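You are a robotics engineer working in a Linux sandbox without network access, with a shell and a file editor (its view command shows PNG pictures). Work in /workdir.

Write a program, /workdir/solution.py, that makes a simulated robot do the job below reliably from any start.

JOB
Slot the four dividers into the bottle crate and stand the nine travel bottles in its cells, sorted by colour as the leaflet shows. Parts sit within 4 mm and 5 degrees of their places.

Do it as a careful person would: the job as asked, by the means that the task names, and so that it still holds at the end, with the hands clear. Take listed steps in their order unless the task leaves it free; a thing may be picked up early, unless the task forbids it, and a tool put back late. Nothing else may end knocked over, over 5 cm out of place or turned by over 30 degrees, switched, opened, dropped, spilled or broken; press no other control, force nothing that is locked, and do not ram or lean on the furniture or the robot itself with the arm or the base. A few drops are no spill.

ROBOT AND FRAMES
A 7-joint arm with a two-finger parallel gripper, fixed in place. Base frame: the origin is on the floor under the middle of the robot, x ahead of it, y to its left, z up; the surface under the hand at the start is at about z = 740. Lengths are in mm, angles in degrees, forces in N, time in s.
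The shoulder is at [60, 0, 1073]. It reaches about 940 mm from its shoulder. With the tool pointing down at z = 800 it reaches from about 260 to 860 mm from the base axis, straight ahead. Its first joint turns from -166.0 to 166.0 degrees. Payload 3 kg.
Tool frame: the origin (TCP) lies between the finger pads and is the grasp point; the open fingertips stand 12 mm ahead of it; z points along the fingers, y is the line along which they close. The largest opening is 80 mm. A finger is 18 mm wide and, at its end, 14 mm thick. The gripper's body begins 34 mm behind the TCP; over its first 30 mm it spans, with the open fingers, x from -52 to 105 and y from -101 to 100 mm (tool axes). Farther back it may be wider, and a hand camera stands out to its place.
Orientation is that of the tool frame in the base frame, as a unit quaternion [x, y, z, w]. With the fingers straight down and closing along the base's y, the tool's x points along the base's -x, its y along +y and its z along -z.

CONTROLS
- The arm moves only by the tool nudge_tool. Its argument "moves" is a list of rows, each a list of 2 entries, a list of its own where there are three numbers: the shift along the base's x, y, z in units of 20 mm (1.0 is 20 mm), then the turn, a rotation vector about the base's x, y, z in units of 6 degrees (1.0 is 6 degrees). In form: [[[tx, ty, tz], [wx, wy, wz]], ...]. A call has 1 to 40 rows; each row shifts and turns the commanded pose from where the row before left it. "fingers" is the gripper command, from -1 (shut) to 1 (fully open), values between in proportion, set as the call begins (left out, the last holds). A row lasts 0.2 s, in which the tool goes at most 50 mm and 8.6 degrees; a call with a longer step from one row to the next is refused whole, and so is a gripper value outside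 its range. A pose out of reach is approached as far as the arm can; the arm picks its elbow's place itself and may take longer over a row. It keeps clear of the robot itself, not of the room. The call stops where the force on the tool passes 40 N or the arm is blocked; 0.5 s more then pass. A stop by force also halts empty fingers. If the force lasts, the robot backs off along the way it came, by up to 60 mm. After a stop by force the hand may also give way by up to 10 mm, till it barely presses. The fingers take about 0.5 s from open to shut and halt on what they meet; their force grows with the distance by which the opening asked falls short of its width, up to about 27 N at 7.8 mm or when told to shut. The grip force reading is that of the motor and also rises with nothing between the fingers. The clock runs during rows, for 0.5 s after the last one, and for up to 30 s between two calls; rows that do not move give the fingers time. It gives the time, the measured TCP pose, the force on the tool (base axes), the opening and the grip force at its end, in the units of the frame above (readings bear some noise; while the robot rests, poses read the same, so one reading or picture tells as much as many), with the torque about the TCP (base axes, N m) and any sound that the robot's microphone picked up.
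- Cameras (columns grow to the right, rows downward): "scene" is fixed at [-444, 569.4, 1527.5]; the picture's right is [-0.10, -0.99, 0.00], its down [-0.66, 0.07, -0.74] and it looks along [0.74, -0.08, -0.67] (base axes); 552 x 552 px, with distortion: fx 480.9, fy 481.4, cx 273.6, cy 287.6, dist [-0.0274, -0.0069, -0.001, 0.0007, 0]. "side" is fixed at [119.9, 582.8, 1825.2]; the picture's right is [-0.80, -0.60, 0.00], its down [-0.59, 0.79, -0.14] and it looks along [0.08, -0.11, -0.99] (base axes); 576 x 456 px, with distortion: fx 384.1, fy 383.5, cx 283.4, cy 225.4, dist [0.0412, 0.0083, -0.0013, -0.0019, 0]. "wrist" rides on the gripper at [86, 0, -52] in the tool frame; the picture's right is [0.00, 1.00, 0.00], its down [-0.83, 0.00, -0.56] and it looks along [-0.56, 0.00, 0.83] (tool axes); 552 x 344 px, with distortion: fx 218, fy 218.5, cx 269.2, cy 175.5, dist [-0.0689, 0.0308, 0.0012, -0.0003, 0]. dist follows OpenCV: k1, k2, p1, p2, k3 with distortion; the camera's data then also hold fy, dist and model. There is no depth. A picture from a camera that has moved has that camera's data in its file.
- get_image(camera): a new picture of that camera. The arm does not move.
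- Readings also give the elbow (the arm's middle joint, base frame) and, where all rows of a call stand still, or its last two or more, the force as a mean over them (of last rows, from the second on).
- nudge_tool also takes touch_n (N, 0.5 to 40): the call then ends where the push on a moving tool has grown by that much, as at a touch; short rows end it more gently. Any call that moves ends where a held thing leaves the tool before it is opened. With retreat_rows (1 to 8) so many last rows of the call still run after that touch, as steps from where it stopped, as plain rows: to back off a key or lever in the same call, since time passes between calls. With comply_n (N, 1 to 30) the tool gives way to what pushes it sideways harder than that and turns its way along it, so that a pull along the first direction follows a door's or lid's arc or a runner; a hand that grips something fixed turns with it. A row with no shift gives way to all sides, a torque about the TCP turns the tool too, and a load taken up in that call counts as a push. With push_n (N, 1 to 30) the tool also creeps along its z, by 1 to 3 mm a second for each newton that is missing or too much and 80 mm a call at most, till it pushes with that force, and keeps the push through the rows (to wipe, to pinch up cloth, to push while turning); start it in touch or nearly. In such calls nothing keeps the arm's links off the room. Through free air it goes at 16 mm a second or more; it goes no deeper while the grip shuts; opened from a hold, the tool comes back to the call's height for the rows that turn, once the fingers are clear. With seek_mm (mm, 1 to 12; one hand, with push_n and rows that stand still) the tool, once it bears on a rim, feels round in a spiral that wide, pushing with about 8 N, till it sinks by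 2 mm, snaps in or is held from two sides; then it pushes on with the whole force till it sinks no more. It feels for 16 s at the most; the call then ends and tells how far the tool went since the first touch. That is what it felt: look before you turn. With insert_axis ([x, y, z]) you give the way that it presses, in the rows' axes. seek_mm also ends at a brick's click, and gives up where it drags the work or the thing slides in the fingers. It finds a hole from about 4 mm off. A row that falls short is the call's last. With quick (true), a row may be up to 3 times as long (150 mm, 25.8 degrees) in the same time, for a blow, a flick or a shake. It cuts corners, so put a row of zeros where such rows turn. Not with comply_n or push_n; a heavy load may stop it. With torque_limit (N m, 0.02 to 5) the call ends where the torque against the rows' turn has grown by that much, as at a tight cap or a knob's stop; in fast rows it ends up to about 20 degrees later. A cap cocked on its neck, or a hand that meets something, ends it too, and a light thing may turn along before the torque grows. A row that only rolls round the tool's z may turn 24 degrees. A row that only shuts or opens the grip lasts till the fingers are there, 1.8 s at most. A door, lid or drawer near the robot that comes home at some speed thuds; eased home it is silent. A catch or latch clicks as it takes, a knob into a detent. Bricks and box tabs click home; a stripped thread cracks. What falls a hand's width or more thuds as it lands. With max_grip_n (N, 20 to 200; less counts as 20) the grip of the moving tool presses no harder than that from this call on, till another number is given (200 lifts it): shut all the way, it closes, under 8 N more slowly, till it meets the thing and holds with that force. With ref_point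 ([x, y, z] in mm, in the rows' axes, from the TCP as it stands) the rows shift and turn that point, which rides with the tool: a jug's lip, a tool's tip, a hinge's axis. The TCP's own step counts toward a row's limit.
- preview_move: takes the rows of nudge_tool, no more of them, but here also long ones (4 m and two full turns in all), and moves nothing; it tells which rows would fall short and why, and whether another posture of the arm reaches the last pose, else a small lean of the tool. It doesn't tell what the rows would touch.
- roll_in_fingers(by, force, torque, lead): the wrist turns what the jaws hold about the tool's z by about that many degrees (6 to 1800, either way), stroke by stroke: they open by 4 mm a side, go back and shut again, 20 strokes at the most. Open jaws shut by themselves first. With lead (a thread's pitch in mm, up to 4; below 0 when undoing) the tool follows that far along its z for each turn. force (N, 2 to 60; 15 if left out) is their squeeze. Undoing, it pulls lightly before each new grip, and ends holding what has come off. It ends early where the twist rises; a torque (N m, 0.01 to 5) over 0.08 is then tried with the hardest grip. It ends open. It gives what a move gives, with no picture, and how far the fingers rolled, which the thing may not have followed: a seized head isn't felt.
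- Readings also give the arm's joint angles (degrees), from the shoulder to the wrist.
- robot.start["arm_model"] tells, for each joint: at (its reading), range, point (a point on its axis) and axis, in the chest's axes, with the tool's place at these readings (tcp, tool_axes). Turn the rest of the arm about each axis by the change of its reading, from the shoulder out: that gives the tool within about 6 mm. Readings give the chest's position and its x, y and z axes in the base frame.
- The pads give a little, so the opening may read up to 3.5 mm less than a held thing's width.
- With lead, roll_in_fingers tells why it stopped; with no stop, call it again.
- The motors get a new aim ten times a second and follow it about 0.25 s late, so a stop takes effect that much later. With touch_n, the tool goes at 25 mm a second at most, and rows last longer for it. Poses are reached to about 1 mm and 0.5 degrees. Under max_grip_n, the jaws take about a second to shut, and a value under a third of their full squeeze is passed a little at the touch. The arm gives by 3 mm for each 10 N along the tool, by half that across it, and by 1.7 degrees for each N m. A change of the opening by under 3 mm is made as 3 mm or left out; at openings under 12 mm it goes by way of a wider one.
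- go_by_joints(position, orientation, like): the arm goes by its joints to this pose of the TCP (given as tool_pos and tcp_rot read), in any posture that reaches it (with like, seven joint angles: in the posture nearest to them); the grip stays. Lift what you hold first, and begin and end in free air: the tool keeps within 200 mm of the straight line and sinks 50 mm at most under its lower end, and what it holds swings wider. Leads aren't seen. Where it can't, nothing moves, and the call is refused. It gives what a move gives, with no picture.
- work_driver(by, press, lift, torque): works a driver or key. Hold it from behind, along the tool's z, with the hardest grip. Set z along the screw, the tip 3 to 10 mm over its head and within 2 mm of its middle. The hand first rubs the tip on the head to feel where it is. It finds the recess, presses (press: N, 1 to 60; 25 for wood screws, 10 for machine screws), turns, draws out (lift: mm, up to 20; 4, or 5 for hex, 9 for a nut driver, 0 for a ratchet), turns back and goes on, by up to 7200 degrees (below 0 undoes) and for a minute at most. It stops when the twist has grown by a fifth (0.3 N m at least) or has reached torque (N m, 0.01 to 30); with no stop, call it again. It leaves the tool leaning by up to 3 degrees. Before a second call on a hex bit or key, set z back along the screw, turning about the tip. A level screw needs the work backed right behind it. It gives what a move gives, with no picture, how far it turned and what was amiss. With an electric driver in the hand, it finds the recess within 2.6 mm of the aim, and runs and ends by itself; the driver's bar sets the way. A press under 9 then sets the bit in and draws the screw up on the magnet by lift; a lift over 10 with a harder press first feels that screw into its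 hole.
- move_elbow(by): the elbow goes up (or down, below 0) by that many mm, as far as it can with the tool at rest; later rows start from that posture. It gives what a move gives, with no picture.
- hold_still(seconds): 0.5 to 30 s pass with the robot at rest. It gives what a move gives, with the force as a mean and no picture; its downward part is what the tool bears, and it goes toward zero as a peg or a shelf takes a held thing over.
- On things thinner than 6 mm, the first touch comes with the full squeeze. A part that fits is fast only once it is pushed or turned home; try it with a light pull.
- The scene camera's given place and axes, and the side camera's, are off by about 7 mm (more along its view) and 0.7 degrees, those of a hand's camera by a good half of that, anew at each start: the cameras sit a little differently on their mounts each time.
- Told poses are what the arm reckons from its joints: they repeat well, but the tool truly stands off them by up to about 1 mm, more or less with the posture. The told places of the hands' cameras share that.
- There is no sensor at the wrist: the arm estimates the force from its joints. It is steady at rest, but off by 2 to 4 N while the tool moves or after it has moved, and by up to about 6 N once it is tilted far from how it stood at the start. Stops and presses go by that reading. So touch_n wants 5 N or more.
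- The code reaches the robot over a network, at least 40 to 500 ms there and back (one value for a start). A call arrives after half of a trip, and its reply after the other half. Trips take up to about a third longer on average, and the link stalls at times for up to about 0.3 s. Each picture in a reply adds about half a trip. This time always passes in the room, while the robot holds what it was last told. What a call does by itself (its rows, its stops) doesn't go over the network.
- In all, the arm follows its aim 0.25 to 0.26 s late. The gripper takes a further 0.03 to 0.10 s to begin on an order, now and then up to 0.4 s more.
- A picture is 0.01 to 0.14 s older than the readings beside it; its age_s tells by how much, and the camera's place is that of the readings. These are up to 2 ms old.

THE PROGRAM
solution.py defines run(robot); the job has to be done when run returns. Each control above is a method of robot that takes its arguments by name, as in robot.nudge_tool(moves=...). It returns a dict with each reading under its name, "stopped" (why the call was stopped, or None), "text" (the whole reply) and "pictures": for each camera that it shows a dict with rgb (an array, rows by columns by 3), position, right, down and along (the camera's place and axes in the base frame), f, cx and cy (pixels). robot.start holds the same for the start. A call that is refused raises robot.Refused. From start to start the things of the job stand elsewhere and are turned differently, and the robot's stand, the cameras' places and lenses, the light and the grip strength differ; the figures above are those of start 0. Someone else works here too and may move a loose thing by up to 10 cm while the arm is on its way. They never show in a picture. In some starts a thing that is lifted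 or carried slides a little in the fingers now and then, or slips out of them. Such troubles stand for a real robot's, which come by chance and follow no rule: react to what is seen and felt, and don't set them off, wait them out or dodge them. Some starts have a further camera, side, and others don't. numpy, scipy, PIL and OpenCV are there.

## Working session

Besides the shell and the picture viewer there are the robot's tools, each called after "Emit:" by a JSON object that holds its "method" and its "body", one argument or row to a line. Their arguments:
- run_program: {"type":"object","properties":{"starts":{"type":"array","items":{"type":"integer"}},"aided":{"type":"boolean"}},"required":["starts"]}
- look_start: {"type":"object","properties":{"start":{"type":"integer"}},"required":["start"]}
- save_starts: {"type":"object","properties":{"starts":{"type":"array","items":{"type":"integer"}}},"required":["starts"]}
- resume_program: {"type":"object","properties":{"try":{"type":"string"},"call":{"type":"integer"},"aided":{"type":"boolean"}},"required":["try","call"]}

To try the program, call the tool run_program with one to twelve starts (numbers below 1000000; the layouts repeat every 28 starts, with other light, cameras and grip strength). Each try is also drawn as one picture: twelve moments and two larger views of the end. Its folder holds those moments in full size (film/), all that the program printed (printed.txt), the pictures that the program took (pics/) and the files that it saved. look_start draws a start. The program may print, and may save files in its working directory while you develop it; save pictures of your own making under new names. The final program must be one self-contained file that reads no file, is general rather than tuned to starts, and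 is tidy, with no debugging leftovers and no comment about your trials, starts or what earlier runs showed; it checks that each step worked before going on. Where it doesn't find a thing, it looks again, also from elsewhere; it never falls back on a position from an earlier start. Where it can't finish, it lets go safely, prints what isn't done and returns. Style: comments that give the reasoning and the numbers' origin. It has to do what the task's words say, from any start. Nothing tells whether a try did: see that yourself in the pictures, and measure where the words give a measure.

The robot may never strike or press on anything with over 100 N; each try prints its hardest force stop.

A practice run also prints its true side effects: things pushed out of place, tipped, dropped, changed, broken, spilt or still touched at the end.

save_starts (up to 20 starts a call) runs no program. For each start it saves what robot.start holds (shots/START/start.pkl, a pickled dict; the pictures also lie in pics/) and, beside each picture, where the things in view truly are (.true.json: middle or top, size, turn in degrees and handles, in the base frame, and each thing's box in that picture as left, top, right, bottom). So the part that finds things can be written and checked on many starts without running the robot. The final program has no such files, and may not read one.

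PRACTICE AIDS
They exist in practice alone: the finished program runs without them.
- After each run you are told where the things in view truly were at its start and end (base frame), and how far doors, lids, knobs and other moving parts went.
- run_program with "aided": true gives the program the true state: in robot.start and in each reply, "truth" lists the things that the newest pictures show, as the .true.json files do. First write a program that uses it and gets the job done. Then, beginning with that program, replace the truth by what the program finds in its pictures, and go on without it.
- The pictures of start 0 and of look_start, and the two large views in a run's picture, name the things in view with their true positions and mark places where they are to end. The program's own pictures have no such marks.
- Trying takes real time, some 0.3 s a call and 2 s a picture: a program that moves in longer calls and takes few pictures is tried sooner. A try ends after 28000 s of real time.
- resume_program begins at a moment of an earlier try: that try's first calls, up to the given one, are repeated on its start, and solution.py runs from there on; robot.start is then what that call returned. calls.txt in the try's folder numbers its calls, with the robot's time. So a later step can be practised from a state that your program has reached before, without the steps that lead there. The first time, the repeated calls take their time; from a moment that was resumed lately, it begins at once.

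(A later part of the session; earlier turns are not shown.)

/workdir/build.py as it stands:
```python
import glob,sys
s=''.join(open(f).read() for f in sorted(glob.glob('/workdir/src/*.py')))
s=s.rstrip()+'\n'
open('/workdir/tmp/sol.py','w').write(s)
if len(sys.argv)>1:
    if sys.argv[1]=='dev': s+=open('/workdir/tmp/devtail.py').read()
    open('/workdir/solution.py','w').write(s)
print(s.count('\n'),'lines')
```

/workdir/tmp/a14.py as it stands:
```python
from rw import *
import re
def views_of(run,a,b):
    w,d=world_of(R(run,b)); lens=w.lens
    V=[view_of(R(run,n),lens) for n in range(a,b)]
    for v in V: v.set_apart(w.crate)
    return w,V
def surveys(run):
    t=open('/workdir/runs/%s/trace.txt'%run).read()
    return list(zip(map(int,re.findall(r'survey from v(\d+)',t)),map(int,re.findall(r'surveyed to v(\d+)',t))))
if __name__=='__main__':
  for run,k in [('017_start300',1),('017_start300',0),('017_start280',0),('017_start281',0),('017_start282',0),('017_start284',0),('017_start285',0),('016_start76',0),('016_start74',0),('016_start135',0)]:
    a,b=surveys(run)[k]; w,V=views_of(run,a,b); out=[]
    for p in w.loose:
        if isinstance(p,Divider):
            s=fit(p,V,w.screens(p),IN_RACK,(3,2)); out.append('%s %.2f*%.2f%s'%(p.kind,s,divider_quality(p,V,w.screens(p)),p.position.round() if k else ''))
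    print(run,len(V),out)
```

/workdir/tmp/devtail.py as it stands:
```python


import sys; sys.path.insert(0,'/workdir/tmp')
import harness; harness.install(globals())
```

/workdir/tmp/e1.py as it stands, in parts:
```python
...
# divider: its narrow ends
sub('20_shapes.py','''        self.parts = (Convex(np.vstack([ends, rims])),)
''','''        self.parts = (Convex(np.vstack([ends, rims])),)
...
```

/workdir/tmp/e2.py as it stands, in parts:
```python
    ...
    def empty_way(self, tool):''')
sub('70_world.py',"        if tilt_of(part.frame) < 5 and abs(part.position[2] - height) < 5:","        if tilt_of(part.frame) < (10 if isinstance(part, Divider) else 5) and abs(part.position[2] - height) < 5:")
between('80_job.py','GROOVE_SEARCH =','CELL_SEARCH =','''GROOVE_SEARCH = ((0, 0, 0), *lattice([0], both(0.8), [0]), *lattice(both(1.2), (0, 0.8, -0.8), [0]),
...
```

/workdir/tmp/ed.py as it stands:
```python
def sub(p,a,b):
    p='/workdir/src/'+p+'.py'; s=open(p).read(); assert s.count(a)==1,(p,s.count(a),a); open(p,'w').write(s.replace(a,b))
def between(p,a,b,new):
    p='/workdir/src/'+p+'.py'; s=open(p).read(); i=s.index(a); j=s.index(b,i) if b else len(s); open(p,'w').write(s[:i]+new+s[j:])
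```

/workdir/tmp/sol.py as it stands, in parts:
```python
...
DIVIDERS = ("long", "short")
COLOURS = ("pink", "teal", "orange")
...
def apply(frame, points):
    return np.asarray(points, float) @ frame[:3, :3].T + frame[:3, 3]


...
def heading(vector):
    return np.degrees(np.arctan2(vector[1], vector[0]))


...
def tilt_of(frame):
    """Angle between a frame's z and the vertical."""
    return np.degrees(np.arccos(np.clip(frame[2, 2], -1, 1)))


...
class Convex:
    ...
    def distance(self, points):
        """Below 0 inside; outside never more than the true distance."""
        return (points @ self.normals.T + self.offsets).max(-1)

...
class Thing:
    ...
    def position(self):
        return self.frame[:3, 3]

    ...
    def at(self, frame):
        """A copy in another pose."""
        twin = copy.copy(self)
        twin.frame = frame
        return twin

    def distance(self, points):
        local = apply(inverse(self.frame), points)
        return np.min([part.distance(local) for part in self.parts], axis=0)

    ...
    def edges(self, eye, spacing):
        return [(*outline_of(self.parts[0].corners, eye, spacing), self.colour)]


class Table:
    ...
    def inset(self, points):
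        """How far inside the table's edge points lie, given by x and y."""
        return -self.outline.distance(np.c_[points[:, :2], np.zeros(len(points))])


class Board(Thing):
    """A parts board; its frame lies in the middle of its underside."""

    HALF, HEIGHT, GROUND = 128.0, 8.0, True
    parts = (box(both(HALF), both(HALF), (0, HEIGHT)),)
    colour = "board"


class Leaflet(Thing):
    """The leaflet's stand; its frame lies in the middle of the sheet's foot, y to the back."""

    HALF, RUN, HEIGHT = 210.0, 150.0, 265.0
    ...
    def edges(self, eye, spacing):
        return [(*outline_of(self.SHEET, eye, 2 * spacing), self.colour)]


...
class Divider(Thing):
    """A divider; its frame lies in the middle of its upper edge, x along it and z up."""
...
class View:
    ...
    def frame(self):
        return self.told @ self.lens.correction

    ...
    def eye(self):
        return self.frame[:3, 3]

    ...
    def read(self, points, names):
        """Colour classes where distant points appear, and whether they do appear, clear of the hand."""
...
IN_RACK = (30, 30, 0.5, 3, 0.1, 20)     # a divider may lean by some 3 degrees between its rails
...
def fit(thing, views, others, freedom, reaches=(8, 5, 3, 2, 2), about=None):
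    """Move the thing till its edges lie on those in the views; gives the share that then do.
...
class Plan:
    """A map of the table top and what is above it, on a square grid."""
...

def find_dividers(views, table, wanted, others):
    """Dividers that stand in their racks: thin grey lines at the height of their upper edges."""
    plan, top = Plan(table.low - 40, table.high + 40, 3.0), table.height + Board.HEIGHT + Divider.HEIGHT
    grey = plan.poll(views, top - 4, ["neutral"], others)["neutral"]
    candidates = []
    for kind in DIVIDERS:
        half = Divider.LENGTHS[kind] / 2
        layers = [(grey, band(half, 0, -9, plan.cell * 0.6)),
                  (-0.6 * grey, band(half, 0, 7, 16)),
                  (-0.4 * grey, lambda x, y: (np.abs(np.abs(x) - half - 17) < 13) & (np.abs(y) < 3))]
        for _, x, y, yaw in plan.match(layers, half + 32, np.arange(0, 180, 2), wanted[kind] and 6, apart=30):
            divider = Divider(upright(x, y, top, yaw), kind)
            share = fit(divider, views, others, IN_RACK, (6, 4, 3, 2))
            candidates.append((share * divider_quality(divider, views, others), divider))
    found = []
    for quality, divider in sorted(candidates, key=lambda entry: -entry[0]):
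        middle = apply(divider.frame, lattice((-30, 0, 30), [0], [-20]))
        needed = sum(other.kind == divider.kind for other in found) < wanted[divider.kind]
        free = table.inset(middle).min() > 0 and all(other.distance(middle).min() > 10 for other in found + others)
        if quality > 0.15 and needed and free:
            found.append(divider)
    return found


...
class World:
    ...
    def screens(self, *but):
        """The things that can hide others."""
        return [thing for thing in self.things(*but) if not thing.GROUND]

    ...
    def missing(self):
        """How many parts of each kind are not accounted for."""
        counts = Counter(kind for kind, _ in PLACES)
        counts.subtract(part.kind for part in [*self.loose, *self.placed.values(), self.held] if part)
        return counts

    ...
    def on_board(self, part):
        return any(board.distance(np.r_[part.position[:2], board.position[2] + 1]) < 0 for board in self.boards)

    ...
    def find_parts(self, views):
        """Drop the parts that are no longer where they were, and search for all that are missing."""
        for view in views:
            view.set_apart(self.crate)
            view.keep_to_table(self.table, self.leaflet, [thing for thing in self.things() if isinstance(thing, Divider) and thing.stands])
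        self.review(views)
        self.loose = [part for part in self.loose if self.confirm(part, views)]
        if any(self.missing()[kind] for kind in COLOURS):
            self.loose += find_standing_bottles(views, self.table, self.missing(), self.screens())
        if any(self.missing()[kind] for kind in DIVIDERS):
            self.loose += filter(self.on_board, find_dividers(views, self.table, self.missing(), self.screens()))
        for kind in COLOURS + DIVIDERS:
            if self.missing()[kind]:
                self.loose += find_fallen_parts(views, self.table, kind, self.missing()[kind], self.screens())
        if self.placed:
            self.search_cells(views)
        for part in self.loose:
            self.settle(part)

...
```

```bash
cd /workdir; head -12 runs/021_start307/trace.txt | cut -c1-260; cat tmp/rw.py; cat tmp/psim.py; cat tmp/show.py
```

```text
   0    0 c0 survey from v0
  55   63 c52 surveyed to v20 {} [-37. -15.   7.  29.  51.] table 739.6 boards 2 True [('long', 56)]
  61   63 c52 MOVE ('long', 1) long [645. 588. 799.] tilt 56 grip [-85.  14. -35.] w 70 open 79 lean 34/0 -> None [ 629. -201.  884.] tilt 89 d1
  66   90 c56    fit v20 0.36 d [ 4.5  0.8 -0.8 -0.   0.3  0.2] long@[614.5 588.9 779.7] tilt56.0 err[ 19.2 -17.   20.7] yaw-0.8 ttilt0
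  66   90 c56    fit v20 0.36 d [ 0.9  0.   0.   0.  -0.1 -0. ] long@[614.4 589.7 779.7] tilt56.0 err[ 20.1 -17.   20.7] yaw-0.9 ttilt0
  66   90 c56 PRINT Looking again: the long divider is no longer where it was.
  66   90 c56 survey from v21
  92  122 c87 surveyed to v36 {} [-37. -15.   7.  29.  51.] table 739.6 boards 2 True []
  95  122 c87 MOVE ('long', 1) long [591. 567. 818.] tilt 0 grip [-15.   0. -22.] w 3 open 21 lean 0/0 -> ('long', 1) [545. 220. 819.] tilt 0 d0
  98  139 c91    fit v36 0.87 d [ 0.4  0.7  0.  -1.2 -0.   0.2] long@[591.3 567.1 782.6] tilt1.2 err[-0.  -1.3 -0.4] yaw-0.2 ttilt0
  98  139 c91    fit v36 0.84 d [ 0.   0.   0.  -0.3 -0.   0.1] long@[591.4 567.2 782.7] tilt1.4 err[-0.  -1.4 -0.4] yaw-0.1 ttilt0
 100  149 c94    fit v37 0.85 d [-0.3 -0.3  0.   0.8  0.  -0. ] long@[590.4 566.7 782.6] tilt0.8 err[-0.3 -0.4 -0.4] yaw-0.2 ttilt0
"""rebuild a world from a saved view"""
from dev import *
START=pickle.load(open('/workdir/shots/12/start.pkl','rb')) if glob.glob('/workdir/shots/12/start.pkl') else None
def world_of(f,start=None):
    d=pickle.load(open(f,'rb')); w=World(); w.lens.__dict__.update(d['lens'])
    for c,k,fr in d['things']:
        if c=='Crate': w.crate=Crate(fr)
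        elif c=='Leaflet': w.leaflet=Leaflet(fr)
        elif c=='Board': w.boards.append(Board(fr))
        elif c=='Rack': w.racks.append(Rack(Divider(fr@shift(z=70),'short')))
        else: w.loose.append((Bottle if c=='Bottle' else Divider)(fr,k))
    for p in list(w.loose):
        for pl in PLACES:
            if pl[0]==p.kind and w.crate and w.sits_in(p,pl): w.loose.remove(p); w.placed[pl]=p; break
    w.table=d.get('table') and Table(d['table'][0])
    if w.table: w.table.height=d['table'][1]
    return w,d
def view_of(f,lens=None):
    d=pickle.load(open(f,'rb'))
    if lens is None: lens=Lens(); lens.__dict__.update(d['lens'])
    v=View(d['pic'],lens,[Hand(d['tool'],d['opening'],False)]); v.raw=d['pic']['rgb']; v.d=d
    return v
def mk(c,k,fr): return {'Crate':Crate,'Leaflet':Leaflet,'Board':Board}[c](fr) if k is None else (Bottle if c=='Bottle' else Divider)(fr,k)
def truth_part(d,kind,near):
    T=[t for t in d['truth'] if kind in t['name']]
    return min(T,key=lambda t:np.linalg.norm(np.array(t['centre'])-near))
def R(run,n): return '/workdir/runs/%s/v%03d.pkl'%(run,n)
def crop(v,im,p,half=(110,110),scale=2):
    c=(v.project(np.array([p],float))[0][0]*scale).astype(int); h=np.array(half)*scale
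    c=np.clip(c,h,np.array(im.shape[1::-1])-h); return im[c[1]-h[1]:c[1]+h[1],c[0]-h[0]:c[0]+h[0]]
"""offline planning from a run's surveyed world"""
from rw import *
def sim(run,verbose=True):
    run,_,k=run.partition(':')
    tr=open('/workdir/runs/%s/trace.txt'%run).read(); n=int(tr.split('surveyed to v')[1].split()[0])
    w,d=world_of(R(run,int(k) if k else n)); st=pickle.load(open('/workdir/shots/%d/start.pkl'%(int(run.split('start')[1])%28),'rb'))
    K=Kinematics(st); P=Planner(K,w); out=[]
    for k in range(30):
        if not w.undone(): break
        t=time.time(); pl=w.undone()[0]; m=P.choose(pl)
        if not m: out.append('NONE %s %.0fs'%(pl,time.time()-t)); break
        a=m.part.frame@m.grip.frame; b=m.goal.frame@m.grip.held
        sc='' if m.goal.place or not m.grip.width else ' sc' if P.room(m.part,tight=True).shortcut(m.part,m.grip,a,b) else ' high'
        drop=m.goal.drop
        out.append('%s%s[c%.1f w%d/%d z%d l%d/%d%s%s%s]'%(m.part.kind[0],m.goal.place[1] if m.goal.place else '*' if tilt_of(m.goal.frame)<8 else '_',m.cost%100 if m.cost<50 else m.cost-100,m.grip.width,m.opening,m.grip.frame[2,3],tool_lean(a),tool_lean(b),' d%d'%drop if drop and drop>2 else '',sc,' %.0fs'%(time.time()-t) if time.time()-t>3 else ''))
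        w.remove(m.part); P.parked.discard(m.part); m.part.frame=m.goal.frame if not m.goal.place else w.crate.place(*m.goal.place); w.loose.append(m.part); w.settle(m.part)
        if not m.goal.place and m.part.stands: P.parked.add(m.part)
    print(run,' '.join(out))
if __name__=='__main__':
    for r in sys.argv[1:]: sim(r)
"""show.py RUN:view[:kind] ... : crops round the fallen divider in the nearest views before that one"""
from rw import *
rows=[]
for arg in sys.argv[1:]:
    run,n,*k=arg.split(':'); n=int(n); w,d=world_of(R(run,n))
    p=max([p for p in w.loose if (p.kind==k[0] if k else isinstance(p,Divider))],key=lambda p:tilt_of(p.frame)); c=p.skin.mean(0)
    V=[view_of(R(run,i),w.lens) for i in range(n-12,n)]
    T=[t for v in V for t in v.d['truth'] if p.kind in t['name']]; print(arg,c,'x',p.frame[:3,0],'z',p.frame[:3,2],T and min(T,key=lambda t:np.linalg.norm(c-t['centre'])))
    vs=sorted([v for v in V if v.sees(c[None],w.screens(p))[1][0]],key=lambda v:np.linalg.norm(v.eye-c))[:5:2]
    row=[crop(v,draw(v,[p]),c,(75,65)) for v in vs]; row+=[row[0]*0]*(3-len(row)); rows.append(np.hstack(row))
cv2.imwrite('a.png',np.vstack(rows))
```

```bash
cd /workdir/tmp; cat > a19.py <<'E'
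from a14 import *
import sol
run='021_start307'; a,b=surveys(run)[0]; w,V=views_of(run,a,b)
print([(np.round(x.position),round(heading(x.frame[:3,0]))) for x in w.boards])
w.loose=[p for p in w.loose if isinstance(p,Bottle)]
dq=sol.divider_quality
def q(d,v,o):
    r=dq(d,v,o); print('  cand',d.kind,d.position.round(),round(heading(d.frame[:3,0])),'tilt %.1f'%tilt_of(d.frame),'dq %.2f'%r,'share %.2f'%fit(d.at(d.frame),v,o,IN_RACK,(2,))); return r
sol.divider_quality=q
F=find_dividers(V,w.table,w.missing(),w.screens())
for f in F: print(f.kind,f.position.round(),w.on_board(f))
print(w.table.low,w.table.high,w.table.inset(np.array([[647.,615],[650,585],[643,645]])))
E
python3 a19.py
```

```text
[(array([557., 583., 740.]), 7), (array([533., -62., 740.]), 2)]
  cand long [645. 613. 817.] 97 tilt 2.4 dq 0.67 share 0.82
  cand long [467. 529. 818.] 97 tilt 2.0 dq 0.02 share 0.58
  cand long [781. 429. 818.] 85 tilt 0.1 dq 0.24 share 0.51
  cand long [591. 567. 818.] 97 tilt 0.5 dq 0.74 share 0.83
  cand long [524. 567. 818.] 97 tilt 2.8 dq -0.15 share 0.53
  cand long [460. 583. 818.] 97 tilt 2.0 dq -0.15 share 0.70
  cand short [464. 551. 818.] 97 tilt 2.0 dq 0.68 share 0.89
  cand short [521. 600. 818.] 97 tilt 2.7 dq 0.75 share 0.84
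  cand short [793. 826. 818.] 145 tilt 0.0 dq 0.28 share 0.30
  cand short [775. 358. 818.] 87 tilt 0.0 dq -0.12 share 0.47
  cand short [398. 850. 818.] -6 tilt 0.1 dq -0.07 share 0.21
  cand short [782. 454. 818.] 85 tilt 0.0 dq -0.02 share 0.45
short [521. 600. 818.] True
short [464. 551. 818.] True
long [591. 567. 818.] True
long [645. 613. 817.] True
[ 360. -400.] [1000.  820.] [205. 235. 175.]
```

```bash
cd /workdir/tmp; cat > a19.py <<'E'
from a14 import *
import sol
run='021_start307'; a,b=surveys(run)[0]; w,V=views_of(run,a,b)
for p in w.loose: print(p.kind,p.position.round(),round(tilt_of(p.frame)))
w.loose=[]
dq=sol.divider_quality
def q(d,v,o):
    r=dq(d,v,o); print('  cand',d.kind,d.position.round(),round(heading(d.frame[:3,0])),'tilt %.1f'%tilt_of(d.frame),'dq %.2f'%r,'share %.2f'%fit(d.at(d.frame),v,o,IN_RACK,(2,))); return r
sol.divider_quality=q
w.find_parts(V)
for f in w.loose: print(f.kind,f.position.round(),w.on_board(f),round(tilt_of(f.frame)))
E
python3 a19.py
```

```text
pink [ 629. -166.  814.] 0
orange [617. -74. 814.] 0
orange [ 475. -167.  814.] 0
teal [ 537. -149.  814.] 0
teal [580.  64. 814.] 0
teal [417. -40. 814.] 0
pink [438.  23. 814.] 0
pink [534. -61. 814.] 0
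orange [530.  26. 814.] 0
short [521. 600. 818.] 0
short [464. 551. 818.] 0
long [645. 613. 818.] 0
long [645. 588. 799.] 56
  cand long [645. 613. 817.] 97 tilt 2.4 dq 0.67 share 0.82
  cand long [467. 529. 818.] 97 tilt 2.0 dq 0.02 share 0.58
  cand long [781. 429. 818.] 85 tilt 0.1 dq 0.24 share 0.51
  cand long [591. 567. 818.] 97 tilt 0.5 dq 0.74 share 0.83
  cand long [524. 567. 818.] 97 tilt 2.8 dq -0.15 share 0.53
  cand long [460. 583. 818.] 97 tilt 2.0 dq -0.15 share 0.70
  cand short [464. 551. 818.] 97 tilt 2.0 dq 0.68 share 0.89
  cand short [521. 600. 818.] 97 tilt 2.7 dq 0.75 share 0.84
  cand short [793. 826. 818.] 145 tilt 0.0 dq 0.28 share 0.30
  cand short [775. 358. 818.] 87 tilt 0.0 dq -0.12 share 0.47
  cand short [398. 850. 818.] -6 tilt 0.1 dq -0.07 share 0.21
  cand short [782. 454. 818.] 85 tilt 0.0 dq -0.02 share 0.45
pink [ 629. -166.  814.] True 0
orange [617. -74. 814.] True 0
orange [ 475. -167.  814.] True 0
teal [ 537. -149.  814.] True 0
teal [580.  64. 814.] True 0
teal [417. -40. 814.] True 0
pink [438.  23. 814.] True 0
pink [534. -61. 814.] True 0
orange [530.  26. 814.] True 0
short [521. 600. 818.] True 0
short [464. 551. 818.] True 0
long [591. 567. 818.] True 0
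long [645. 613. 818.] True 0
```

```bash
cd /workdir/tmp; cat > a19.py <<'E'
from a14 import *
import sol
run='021_start307'; a,b=surveys(run)[0]; w,V=views_of(run,a,b)
c=w.lens.correction; w.lens.correction=np.eye(4)
for v in V[:15]: v.read(np.zeros((1,3)),['table'])
w.lens.correction=c
w.loose=[p for p in w.loose if isinstance(p,Bottle)]
dq=sol.divider_quality; f0=sol.fit
def f(d,*a):
    d.f0=d.frame; d.sh=f0(d,*a); return d.sh
sol.fit=f
def q(d,v,o):
    r=dq(d,v,o)
    if d.kind=='long': print('  cand',d.kind,d.f0[:2,3],'->',d.position.round(),round(heading(d.frame[:3,0])),'tilt %.1f'%tilt_of(d.frame),'dq %.2f'%r,'share %.2f'%d.sh)
    return r
sol.divider_quality=q
for k in range(3):
  F=find_dividers(V,w.table,w.missing(),w.screens())
  for x in F: print(x.kind,x.position.round(),w.on_board(x))
  w.table.low=w.table.low+1
E
python3 a19.py
```

```text
  cand long [647. 610.] -> [645. 613. 817.] 97 tilt 2.4 dq 0.68 share 0.81
  cand long [464. 541.] -> [467. 529. 818.] 97 tilt 2.0 dq 0.02 share 0.57
  cand long [779. 433.] -> [781. 429. 818.] 85 tilt 0.1 dq 0.25 share 0.55
  cand long [521. 577.] -> [524. 567. 818.] 97 tilt 2.8 dq -0.13 share 0.50
  cand long [461. 571.] -> [460. 583. 818.] 97 tilt 2.0 dq -0.14 share 0.70
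  cand long [ 809. -437.] -> [ 810. -440.  818.] -1 tilt 0.1 dq 0.36 share 0.24
short [521. 600. 818.] True
short [464. 551. 818.] True
long [645. 613. 817.] True
  cand long [648. 608.] -> [645. 613. 817.] 97 tilt 2.4 dq 0.68 share 0.81
  cand long [780. 428.] -> [780. 422. 818.] 87 tilt 0.0 dq -0.03 share 0.56
  cand long [465. 536.] -> [467. 529. 818.] 97 tilt 2.0 dq 0.02 share 0.58
  cand long [591. 563.] -> [591. 567. 818.] 97 tilt 0.5 dq 0.72 share 0.83
  cand long [462. 566.] -> [462. 571. 818.] 97 tilt 2.0 dq -0.04 share 0.59
  cand long [ 813. -436.] -> [ 810. -440.  818.] -1 tilt 0.3 dq 0.38 share 0.23
short [464. 551. 818.] True
short [521. 599. 818.] True
long [591. 567. 818.] True
long [645. 613. 817.] True
  cand long [646. 609.] -> [645. 613. 817.] 97 tilt 2.4 dq 0.68 share 0.81
  cand long [781. 435.] -> [780. 430. 818.] 87 tilt 0.0 dq 0.19 share 0.50
  cand long [466. 534.] -> [467. 529. 818.] 97 tilt 2.0 dq 0.02 share 0.58
  cand long [592. 564.] -> [591. 567. 818.] 97 tilt 0.5 dq 0.72 share 0.82
  cand long [463. 564.] -> [462. 571. 818.] 97 tilt 2.0 dq -0.04 share 0.59
  cand long [ 808. -435.] -> [ 809. -439.  818.] -1 tilt 0.3 dq 0.37 share 0.23
short [521. 599. 818.] True
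short [464. 551. 818.] True
long [591. 567. 818.] True
long [645. 613. 817.] True
```

```bash
cd /workdir; python3 - <<'E'
import sys; sys.path.insert(0,'tmp')
from ed import *
sub('40_find','''def find_dividers(views, table, wanted, others):
    """Dividers that stand in their racks: thin grey lines at the height of their upper edges."""
    plan, top = Plan(table.low - 40, table.high + 40, 3.0), table.height + Board.HEIGHT + Divider.HEIGHT
    grey''','''def find_dividers(views, board, wanted, others):
    """Dividers that stand in their racks on a board: thin grey lines at the height of their upper edges."""
    plan = Plan(board.position[:2] - 200, board.position[:2] + 200, 3.0)
    top = board.position[2] + Board.HEIGHT + Divider.HEIGHT
    grey''')
sub('40_find','wanted[kind] and 6, apart=30','wanted[kind] and 8, apart=30')
sub('40_find','''        free = table.inset(middle).min() > 0 and all(other.distance(middle).min() > 10 for other in found + others)
        if quality > 0.15 and needed and free:''','''        free = all(other.distance(middle).min() > 10 for other in found + others)
        if quality > 0.15 and needed and free and board.bears(divider):''')
sub('20_shapes','''    colour = "board"

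''','''    colour = "board"

    def bears(self, part):
        return self.distance(np.r_[part.position[:2], self.position[2] + 1]) < 0

''')
sub('70_world','''any(board.distance(np.r_[part.position[:2], board.position[2] + 1]) < 0 for board in self.boards)''','any(board.bears(part) for board in self.boards)')
sub('70_world','''        if any(self.missing()[kind] for kind in DIVIDERS):
            self.loose += filter(self.on_board, find_dividers(views, self.table, self.missing(), self.screens()))
''','''        # The dividers have a board to themselves, so the one with fewer bottles comes first.
        for board in sorted(self.boards, key=lambda board: sum(board.bears(part) for part in self.loose if part.kind in COLOURS)):
            if any(self.missing()[kind] for kind in DIVIDERS):
                self.loose += find_dividers(views, board, self.missing(), self.screens())
''')
E
python3 build.py; cd tmp; cat > a19.py <<'E'
from a14 import *
import sol,os
for run in sorted(os.listdir('/workdir/runs')):
    if not run[:3] in('016','017','020','021'): continue
    a,b=surveys(run)[0]; w,V=views_of(run,a,b)
    w.loose=[p for p in w.loose if isinstance(p,Bottle)]
    bs=sorted(w.boards,key=lambda b:sum(b.bears(p) for p in w.loose)); t=time.time()
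    F=find_dividers(V,bs[0],w.missing(),w.screens()); G=find_dividers(V,bs[1],w.missing(),w.screens())
    T=[t for v in V for t in v.d['truth'] if 'divider' in t['name']]
    print(run,len(F),len(G),[round(min([np.linalg.norm(apply(f.frame,(0,0,-35))-t['centre']) for t in T if f.kind in t['name']]+[99]),1) for f in F],'%.0fs'%(time.time()-t))
E
python3 a19.py
```

```text
2268 lines
016_start122 4 0 [np.float64(1.4), np.float64(1.0), np.float64(1.0), np.float64(2.0)] 5s
016_start135 4 0 [np.float64(2.8), np.float64(2.4), np.float64(2.8), np.float64(3.0)] 6s
016_start35 4 0 [np.float64(1.3), np.float64(1.0), np.float64(1.6), np.float64(1.0)] 6s
016_start44 4 0 [np.float64(1.4), np.float64(1.4), np.float64(2.3), np.float64(1.5)] 5s
016_start74 4 0 [np.float64(0.7), np.float64(1.3), np.float64(0.6), np.float64(0.6)] 5s
016_start76 4 0 [np.float64(0.5), np.float64(2.1), np.float64(0.8), np.float64(0.4)] 8s
017_start280 4 0 [np.float64(3.8), np.float64(3.4), np.float64(2.9), np.float64(2.8)] 5s
017_start281 4 0 [np.float64(1.9), np.float64(2.2), np.float64(1.8), np.float64(2.1)] 5s
017_start282 4 0 [np.float64(1.7), np.float64(0.4), np.float64(1.1), np.float64(1.2)] 6s
017_start284 4 0 [np.float64(1.6), np.float64(0.5), np.float64(0.8), np.float64(0.8)] 6s
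017_start285 4 0 [np.float64(0.7), np.float64(2.2), np.float64(0.6), np.float64(1.4)] 6s
017_start300 4 0 [np.float64(3.8), np.float64(3.6), np.float64(3.0), np.float64(4.1)] 9s
020_start290 4 0 [np.float64(1.9), np.float64(2.3), np.float64(1.6), np.float64(0.9)] 5s
020_start291 4 0 [np.float64(1.0), np.float64(0.7), np.float64(1.5), np.float64(1.8)] 5s
020_start293 4 0 [np.float64(2.9), np.float64(1.8), np.float64(2.8), np.float64(2.5)] 5s
020_start303 4 0 [np.float64(2.2), np.float64(2.7), np.float64(2.2), np.float64(1.6)] 6s
021_start290 4 0 [np.float64(1.6), np.float64(2.0), np.float64(1.4), np.float64(0.9)] 6s
021_start293 4 0 [np.float64(1.4), np.float64(2.0), np.float64(2.0), np.float64(1.6)] 6s
021_start304 4 0 [np.float64(2.7), np.float64(1.1), np.float64(2.1), np.float64(2.2)] 6s
021_start307 4 0 [np.float64(1.1), np.float64(0.9), np.float64(0.5), np.float64(2.3)] 6s
```

```bash
cd /workdir; mv tmp/INJECT tmp/INJECT.off; rm -rf tmp/src_021; cp -r src tmp/src_021; python3 build.py dev; df -h /workdir | tail -1
```

```text
2272 lines
/dev/vda        252G  8.7G   73G  11% /
```

Emit:
{"method": "run_program", "body": {
  "starts": [316,317,319,321,322,323,325],
  "aided": true
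}}

```text
start 316: the program ran to its end; ended at 1491 s after 651 calls; force stops 0; side effects: none; picture: runs/022_start316/film.png
truly, at the start (base frame, mm): long divider middle [553.0, 597.0, 783.0], turned -79.0 degrees; short divider middle [429.0, 574.0, 783.0], turned -79.0 degrees; long divider middle [500.0, 546.0, 783.0], turned -79.0 degrees; short divider middle [375.0, 523.0, 783.0], turned -79.0 degrees; pink travel bottle middle [404.0, -88.0, 814.0], turned 144.0 degrees; pink travel bottle middle [314.0, 9.0, 814.0], turned -26.0 degrees; pink travel bottle middle [658.0, -153.0, 755.0], turned 88.0 degrees; teal travel bottle middle [492.0, 10.0, 814.0], turned -120.0 degrees; teal travel bottle middle [467.0, -171.0, 814.0], turned 128.0 degrees; teal travel bottle middle [343.0, -68.0, 814.0], turned -94.0 degrees; orange travel bottle middle [340.0, -156.0, 814.0], turned -94.0 degrees; orange travel bottle middle [654.0, -76.0, 755.0], turned -85.0 degrees; orange travel bottle middle [425.0, 34.0, 814.0], turned 171.0 degrees; bottle crate middle [425.0, 220.0, 767.0], turned -90.0 degrees
truly, at the end (base frame, mm): long divider middle [445.0, 220.0, 784.0], turned -90.0 degrees; short divider middle [425.0, 250.0, 784.0], turned -180.0 degrees; long divider middle [406.0, 220.0, 784.0], turned -90.0 degrees; short divider middle [425.0, 190.0, 784.0], turned -180.0 degrees; pink travel bottle middle [466.0, 280.0, 815.0], turned 91.0 degrees; pink travel bottle middle [384.0, 281.0, 815.0], turned 91.0 degrees; pink travel bottle middle [425.0, 281.0, 815.0], turned -90.0 degrees; teal travel bottle middle [425.0, 220.0, 815.0], turned 89.0 degrees; teal travel bottle middle [466.0, 220.0, 815.0], turned 91.0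 degrees; teal travel bottle middle [386.0, 220.0, 815.0], turned 92.0 degrees; orange travel bottle middle [466.0, 159.0, 815.0], turned 89.0 degrees; orange travel bottle middle [426.0, 159.0, 815.0], turned 89.0 degrees; orange travel bottle middle [385.0, 159.0, 815.0], turned 91.0 degrees; bottle crate middle [425.0, 220.0, 767.0], turned -90.0 degrees; leaflet middle [778.0, 243.0, 873.0], turned -98.0 degrees; parts board middle [435.0, -71.0, 744.0], turned -92.0 degrees

start 317: the program ran to its end; ended at 1082 s after 540 calls; force stops 0; side effects: none; picture: runs/022_start317/film.png
truly, at the start (base frame, mm): long divider middle [91.0, 827.0, 783.0], turned -36.0 degrees; short divider middle [17.0, 724.0, 783.0], turned -36.0 degrees; long divider middle [87.0, 754.0, 783.0], turned -36.0 degrees; short divider middle [14.0, 651.0, 783.0], turned -36.0 degrees; pink travel bottle middle [538.0, 287.0, 814.0], turned 129.0 degrees; pink travel bottle middle [344.0, 262.0, 814.0], turned -56.0 degrees; pink travel bottle middle [638.0, 330.0, 806.0], turned -78.0 degrees; teal travel bottle middle [416.0, 541.0, 755.0], turned -160.0 degrees; teal travel bottle middle [507.0, 208.0, 814.0], turned -57.0 degrees; teal travel bottle middle [413.0, 215.0, 814.0], turned -163.0 degrees; orange travel bottle middle [439.0, 147.0, 814.0], turned -50.0 degrees; orange travel bottle middle [548.0, 478.0, 806.0], turned -166.0 degrees; orange travel bottle middle [377.0, 353.0, 814.0], turned 160.0 degrees; bottle crate middle [251.0, 491.0, 767.0], turned -45.0 degrees
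truly, at the end (base frame, mm): long divider middle [236.0, 477.0, 784.0], turned -45.0 degrees; short divider middle [272.0, 469.0, 784.0], turned -135.0 degrees; long divider middle [265.0, 505.0, 784.0], turned -46.0 degrees; short divider middle [229.0, 513.0, 784.0], turned -135.0 degrees; pink travel bottle middle [177.0, 507.0, 815.0], turned 136.0 degrees; pink travel bottle middle [236.0, 563.0, 815.0], turned -44.0 degrees; pink travel bottle middle [208.0, 534.0, 815.0], turned 135.0 degrees; teal travel bottle middle [250.0, 492.0, 815.0], turned -46.0 degrees; teal travel bottle middle [280.0, 520.0, 815.0], turned -42.0 degrees; teal travel bottle middle [222.0, 462.0, 815.0], turned -42.0 degrees; orange travel bottle middle [321.0, 476.0, 815.0], turned 132.0 degrees; orange travel bottle middle [265.0, 419.0, 815.0], turned -46.0 degrees; orange travel bottle middle [294.0, 448.0, 815.0], turned -45.0 degrees; bottle crate middle [251.0, 491.0, 767.0], turned -45.0 degrees; leaflet middle [459.0, 773.0, 873.0], turned -35.0 degrees; parts board middle [50.0, 735.0, 751.0], turned -36.0 degrees

start 319: the program ran to its end; ended at 1013 s after 607 calls; force stops 0; side effects: none; picture: runs/022_start319/film.png
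truly, at the start (base frame, mm): long divider middle [818.0, -79.0, 783.0], turned -148.0 degrees; short divider middle [751.0, 28.0, 783.0], turned -148.0 degrees; long divider middle [751.0, -48.0, 783.0], turned -148.0 degrees; short divider middle [684.0, 59.0, 783.0], turned -148.0 degrees; pink travel bottle middle [296.0, -487.0, 814.0], turned -155.0 degrees; pink travel bottle middle [304.0, -344.0, 814.0], turned 150.0 degrees; pink travel bottle middle [301.0, -595.0, 814.0], turned 51.0 degrees; teal travel bottle middle [397.0, -471.0, 814.0], turned -139.0 degrees; teal travel bottle middle [208.0, -532.0, 814.0], turned -143.0 degrees; teal travel bottle middle [235.0, -449.0, 814.0], turned -97.0 degrees; orange travel bottle middle [171.0, -416.0, 814.0], turned -34.0 degrees; orange travel bottle middle [335.0, -534.0, 814.0], turned -144.0 degrees; orange travel bottle middle [331.0, -407.0, 814.0], turned -144.0 degrees; parts board middle [269.0, -470.0, 744.0], turned -135.0 degrees; bottle crate middle [491.0, -251.0, 767.0], turned -135.0 degrees
truly, at the end (base frame, mm): long divider middle [505.0, -266.0, 784.0], turned 45.0 degrees; short divider middle [513.0, -230.0, 784.0], turned 135.0 degrees; long divider middle [477.0, -238.0, 784.0], turned -135.0 degrees; short divider middle [469.0, -273.0, 784.0], turned 135.0 degrees; pink travel bottle middle [534.0, -208.0, 815.0], turned 45.0 degrees; pink travel bottle middle [507.0, -180.0, 815.0], turned -137.0 degrees; pink travel bottle middle [563.0, -236.0, 815.0], turned 43.0 degrees; teal travel bottle middle [463.0, -223.0, 815.0], turned 46.0 degrees; teal travel bottle middle [520.0, -278.0, 815.0], turned -133.0 degrees; teal travel bottle middle [488.0, -251.0, 815.0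], turned 46.0 degrees; orange travel bottle middle [476.0, -323.0, 815.0], turned 44.0 degrees; orange travel bottle middle [447.0, -295.0, 815.0], turned 43.0 degrees; orange travel bottle middle [420.0, -267.0, 815.0], turned 46.0 degrees; bottle crate middle [491.0, -251.0, 767.0], turned -135.0 degrees; leaflet middle [702.0, -482.0, 873.0], turned -145.0 degrees

start 321: the program ran to its end; ended at 701 s after 392 calls; force stops 0; side effects: none; picture: runs/022_start321/film.png
truly, at the start (base frame, mm): long divider middle [211.0, 797.0, 783.0], turned -40.0 degrees; short divider middle [131.0, 700.0, 783.0], turned -40.0 degrees; long divider middle [203.0, 724.0, 783.0], turned -40.0 degrees; short divider middle [122.0, 626.0, 783.0], turned -40.0 degrees; pink travel bottle middle [548.0, 257.0, 814.0], turned -168.0 degrees; pink travel bottle middle [434.0, 258.0, 814.0], turned -110.0 degrees; pink travel bottle middle [719.0, 274.0, 814.0], turned -124.0 degrees; teal travel bottle middle [596.0, 410.0, 814.0], turned -45.0 degrees; teal travel bottle middle [627.0, 203.0, 814.0], turned -29.0 degrees; teal travel bottle middle [493.0, 197.0, 814.0], turned -151.0 degrees; orange travel bottle middle [540.0, 143.0, 814.0], turned -94.0 degrees; orange travel bottle middle [659.0, 317.0, 814.0], turned 21.0 degrees; orange travel bottle middle [510.0, 319.0, 814.0], turned -48.0 degrees; parts board middle [579.0, 263.0, 744.0], turned -39.0 degrees; bottle crate middle [357.0, 456.0, 767.0], turned -45.0 degrees
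truly, at the end (base frame, mm): long divider middle [371.0, 471.0, 784.0], turned 135.0 degrees; short divider middle [378.0, 435.0, 784.0], turned -135.0 degrees; long divider middle [343.0, 442.0, 784.0], turned 135.0 degrees; short divider middle [336.0, 478.0, 784.0], turned -135.0 degrees; pink travel bottle middle [314.0, 500.0, 815.0], turned 136.0 degrees; pink travel bottle middle [343.0, 528.0, 815.0], turned 135.0 degrees; pink travel bottle middle [286.0, 472.0, 815.0], turned 136.0 degrees; teal travel bottle middle [328.0, 429.0, 815.0], turned 135.0 degrees; teal travel bottle middle [386.0, 485.0, 815.0], turned 136.0 degrees; teal travel bottle middle [357.0, 457.0, 815.0], turned 134.0 degrees; orange travel bottle middle [400.0, 412.0, 815.0], turned 134.0 degrees; orange travel bottle middle [429.0, 441.0, 815.0], turned -45.0 degrees; orange travel bottle middle [373.0, 386.0, 815.0], turned 137.0 degrees; bottle crate middle [357.0, 456.0, 767.0], turned -45.0 degrees; leaflet middle [598.0, 692.0, 873.0], turned -55.0 degrees; parts board middle [165.0, 710.0, 751.0], turned -39.0 degrees

start 322: the program ran to its end; ended at 875 s after 419 calls; force stops 0; side effects: none; picture: runs/022_start322/film.png
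truly, at the start (base frame, mm): long divider middle [294.0, 743.0, 783.0], turned -47.0 degrees; short divider middle [202.0, 656.0, 783.0], turned -47.0 degrees; long divider middle [276.0, 671.0, 783.0], turned -47.0 degrees; short divider middle [184.0, 585.0, 783.0], turned -47.0 degrees; pink travel bottle middle [602.0, 235.0, 814.0], turned 140.0 degrees; pink travel bottle middle [500.0, 288.0, 814.0], turned -173.0 degrees; pink travel bottle middle [735.0, 209.0, 814.0], turned 62.0 degrees; teal travel bottle middle [620.0, 337.0, 814.0], turned 131.0 degrees; teal travel bottle middle [663.0, 259.0, 814.0], turned 116.0 degrees; teal travel bottle middle [568.0, 186.0, 814.0], turned -47.0 degrees; orange travel bottle middle [627.0, 156.0, 814.0], turned 49.0 degrees; orange travel bottle middle [770.0, 430.0, 765.0], turned 42.0 degrees; orange travel bottle middle [571.0, 313.0, 814.0], turned -54.0 degrees; bottle crate middle [428.0, 456.0, 767.0], turned -45.0 degrees
truly, at the end (base frame, mm): long divider middle [442.0, 470.0, 784.0], turned 135.0 degrees; short divider middle [407.0, 478.0, 784.0], turned -135.0 degrees; long divider middle [414.0, 442.0, 784.0], turned 135.0 degrees; short divider middle [450.0, 435.0, 784.0], turned -135.0 degrees; pink travel bottle middle [385.0, 499.0, 815.0], turned -45.0 degrees; pink travel bottle middle [356.0, 471.0, 815.0], turned 136.0 degrees; pink travel bottle middle [414.0, 529.0, 815.0], turned -42.0 degrees; teal travel bottle middle [428.0, 457.0, 815.0], turned -46.0 degrees; teal travel bottle middle [399.0, 427.0, 815.0], turned 138.0 degrees; teal travel bottle middle [457.0, 487.0, 815.0], turned 137.0 degrees; orange travel bottle middle [499.0, 442.0, 815.0], turned -44.0 degrees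; orange travel bottle middle [471.0, 413.0, 815.0], turned 134.0 degrees; orange travel bottle middle [442.0, 385.0, 815.0], turned 136.0 degrees; bottle crate middle [428.0, 456.0, 767.0], turned -45.0 degrees; leaflet middle [613.0, 722.0, 873.0], turned -45.0 degrees; parts board middle [236.0, 661.0, 751.0], turned -47.0 degrees

start 323: the program ran to its end; ended at 1021 s after 564 calls; force stops 0; side effects: none; picture: runs/022_start323/film.png
truly, at the start (base frame, mm): long divider middle [555.0, 482.0, 783.0], turned -88.0 degrees; short divider middle [429.0, 476.0, 783.0], turned -88.0 degrees; long divider middle [495.0, 439.0, 783.0], turned -88.0 degrees; short divider middle [369.0, 433.0, 783.0], turned -88.0 degrees; pink travel bottle middle [417.0, -112.0, 814.0], turned -76.0 degrees; pink travel bottle middle [294.0, -56.0, 814.0], turned -32.0 degrees; pink travel bottle middle [644.0, -177.0, 765.0], turned -172.0 degrees; teal travel bottle middle [596.0, 15.0, 755.0], turned 97.0 degrees; teal travel bottle middle [398.0, -186.0, 814.0], turned 12.0 degrees; teal travel bottle middle [326.0, -126.0, 814.0], turned -84.0 degrees; orange travel bottle middle [339.0, -213.0, 814.0], turned -83.0 degrees; orange travel bottle middle [489.0, -141.0, 814.0], turned 166.0 degrees; orange travel bottle middle [443.0, -1.0, 814.0], turned 114.0 degrees; parts board middle [417.0, -112.0, 744.0], turned -82.0 degrees; leaflet middle [756.0, 64.0, 873.0], turned -85.0 degrees; bottle crate middle [425.0, 170.0, 767.0], turned -90.0 degrees
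truly, at the end (base frame, mm): long divider middle [405.0, 170.0, 784.0], turned -90.0 degrees; short divider middle [425.0, 140.0, 784.0], turned -180.0 degrees; long divider middle [445.0, 170.0, 784.0], turned -90.0 degrees; short divider middle [425.0, 201.0, 784.0], turned -180.0 degrees; pink travel bottle middle [466.0, 231.0, 815.0], turned -89.0 degrees; pink travel bottle middle [384.0, 232.0, 815.0], turned -90.0 degrees; pink travel bottle middle [425.0, 231.0, 815.0], turned -91.0 degrees; teal travel bottle middle [425.0, 171.0, 815.0], turned -91.0 degrees; teal travel bottle middle [465.0, 170.0, 815.0], turned 92.0 degrees; teal travel bottle middle [385.0, 171.0, 815.0], turned 91.0 degrees; orange travel bottle middle [465.0, 110.0, 815.0], turned 89.0 degrees; orange travel bottle middle [386.0, 110.0, 815.0], turned -87.0 degrees; orange travel bottle middle [425.0, 109.0, 815.0], turned -89.0 degrees; bottle crate middle [425.0, 170.0, 767.0], turned -90.0 degrees; leaflet middle [756.0, 64.0, 873.0], turned -85.0 degrees; parts board middle [457.0, 457.0, 751.0], turned -88.0 degrees

start 325: the program ran to its end; ended at 1054 s after 528 calls; force stops 0; side effects: none; picture: runs/022_start325/film.png
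truly, at the start (base frame, mm): long divider middle [580.0, 533.0, 783.0], turned -93.0 degrees; short divider middle [454.0, 539.0, 783.0], turned -93.0 degrees; long divider middle [517.0, 496.0, 783.0], turned -93.0 degrees; short divider middle [390.0, 502.0, 783.0], turned -93.0 degrees; pink travel bottle middle [493.0, -135.0, 814.0], turned 116.0 degrees; pink travel bottle middle [392.0, 1.0, 814.0], turned 69.0 degrees; pink travel bottle middle [584.0, -205.0, 814.0], turned -87.0 degrees; teal travel bottle middle [596.0, -8.0, 814.0], turned 129.0 degrees; teal travel bottle middle [459.0, -208.0, 814.0], turned -90.0 degrees; teal travel bottle middle [384.0, -118.0, 814.0], turned 20.0 degrees; orange travel bottle middle [388.0, -204.0, 814.0], turned 138.0 degrees; orange travel bottle middle [716.0, -215.0, 755.0], turned 88.0 degrees; orange travel bottle middle [485.0, -33.0, 814.0], turned -97.0 degrees; parts board middle [488.0, -121.0, 744.0], turned -88.0 degrees; bottle crate middle [475.0, 170.0, 767.0], turned -90.0 degrees
truly, at the end (base frame, mm): long divider middle [495.0, 170.0, 784.0], turned -90.0 degrees; short divider middle [476.0, 140.0, 784.0], turned -180.0 degrees; long divider middle [455.0, 170.0, 784.0], turned -90.0 degrees; short divider middle [475.0, 200.0, 784.0], turned 180.0 degrees; pink travel bottle middle [435.0, 231.0, 815.0], turned 88.0 degrees; pink travel bottle middle [474.0, 231.0, 815.0], turned 91.0 degrees; pink travel bottle middle [516.0, 231.0, 815.0], turned -92.0 degrees; teal travel bottle middle [435.0, 170.0, 815.0], turned 88.0 degrees; teal travel bottle middle [475.0, 170.0, 815.0], turned 89.0 degrees; teal travel bottle middle [515.0, 168.0, 815.0], turned 89.0 degrees; orange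 travel bottle middle [515.0, 111.0, 815.0], turned -89.0 degrees; orange travel bottle middle [475.0, 108.0, 815.0], turned -89.0 degrees; orange travel bottle middle [435.0, 110.0, 815.0], turned 91.0 degrees; bottle crate middle [475.0, 170.0, 767.0], turned -90.0 degrees; leaflet middle [779.0, 223.0, 873.0], turned -93.0 degrees; parts board middle [488.0, -121.0, 744.0], turned -88.0 degrees
```

```bash
cd /workdir; python3 tmp/sm.py 022
```

```text
022_start316 <v23 p91o91> l1 l-1 s1 ! s-1 p1 p-1 p_(t90) 
     c229[a pink bottle GONE.] <v88 o90p91> p_(t90) p*(t90) p0 t1 t-1xd4 t-1 t0x o1 o-1 o_(t89) 
     c503[the arm fell short.] <v162> o_(t90) o*(t90) o0x END 753s | off 1.3 yaw 2.2
022_start317 <v20 t91> t_(t90) l1 l-1 l-1 
     c121!! stopped in row 3: the held thing left the tool [] 
     c121[SLIP.] <v53 t91long17> l-1(t17) s1 s-1 p1 p-1 p0 !!go 
     c299[SLIP.] <v106 t91> p0 t1 t-1 t*(t90) t0x slid(c446 -0,0,r-0,-4) o1 o-1 o0x END 600s | off 1.8 yaw 3.2
022_start319 <v20> l1 l-1 
     c83[the long divider GONE.] <v44> l-1 ! s1 s-1 p1 p-1 p0 t1 t-1 t0x 
     c342!! stopped in row 1: the held thing left the tool [] 
     c342[SLIP.] <v118> o1 o-1 o0x t*x t1x !!go 
     c492[SLIP.] <v162> t1x t*x NOMOVE <v187> END 636s | off 3.6 yaw 1.7
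022_start321 <v20> l1 l-1 s1 s-1 p1 p-1 p0 t1 t-1 t0x o1 slid(c321 1,26,r1,-0) o-1 o0x slid(c369 -0,9,r-0,-2) END 423s | off 1.6 yaw 1.9
022_start322 <v14 o91> l1 l-1 s1 s-1 p1 p-1 p0 t1 t-1 t0x o1 o-1 o_(t91) o*(t90) o0x END 509s | off 2.2 yaw 2.3
022_start323 <v20 p92t91> t_(t91) l1 l-1 s1 s-1 p1 p-1 p_(t91) 
     c254!! stopped in row 40: the held thing left the tool [ 
     c254[SLIP.] <v90 t91p91> p_(t91) p*(t91) p0 slid(c342 2,7,r0,-0) t1 t-1xd4 t-1 t*(t90) t0x o1 o-1 o0x END 586s | off 1.1 yaw 1.7
022_start325 <v20 o91> l1 l-1 s1 ! ! ! s-1 p1 p-1 p0 t1 t-1 t0x o1 o-1 o_(t90) 
     c389[the arm fell short.] <v124> o_(t90) o*(t90) o0x END 602s | off 1.8 yaw 2.5
```

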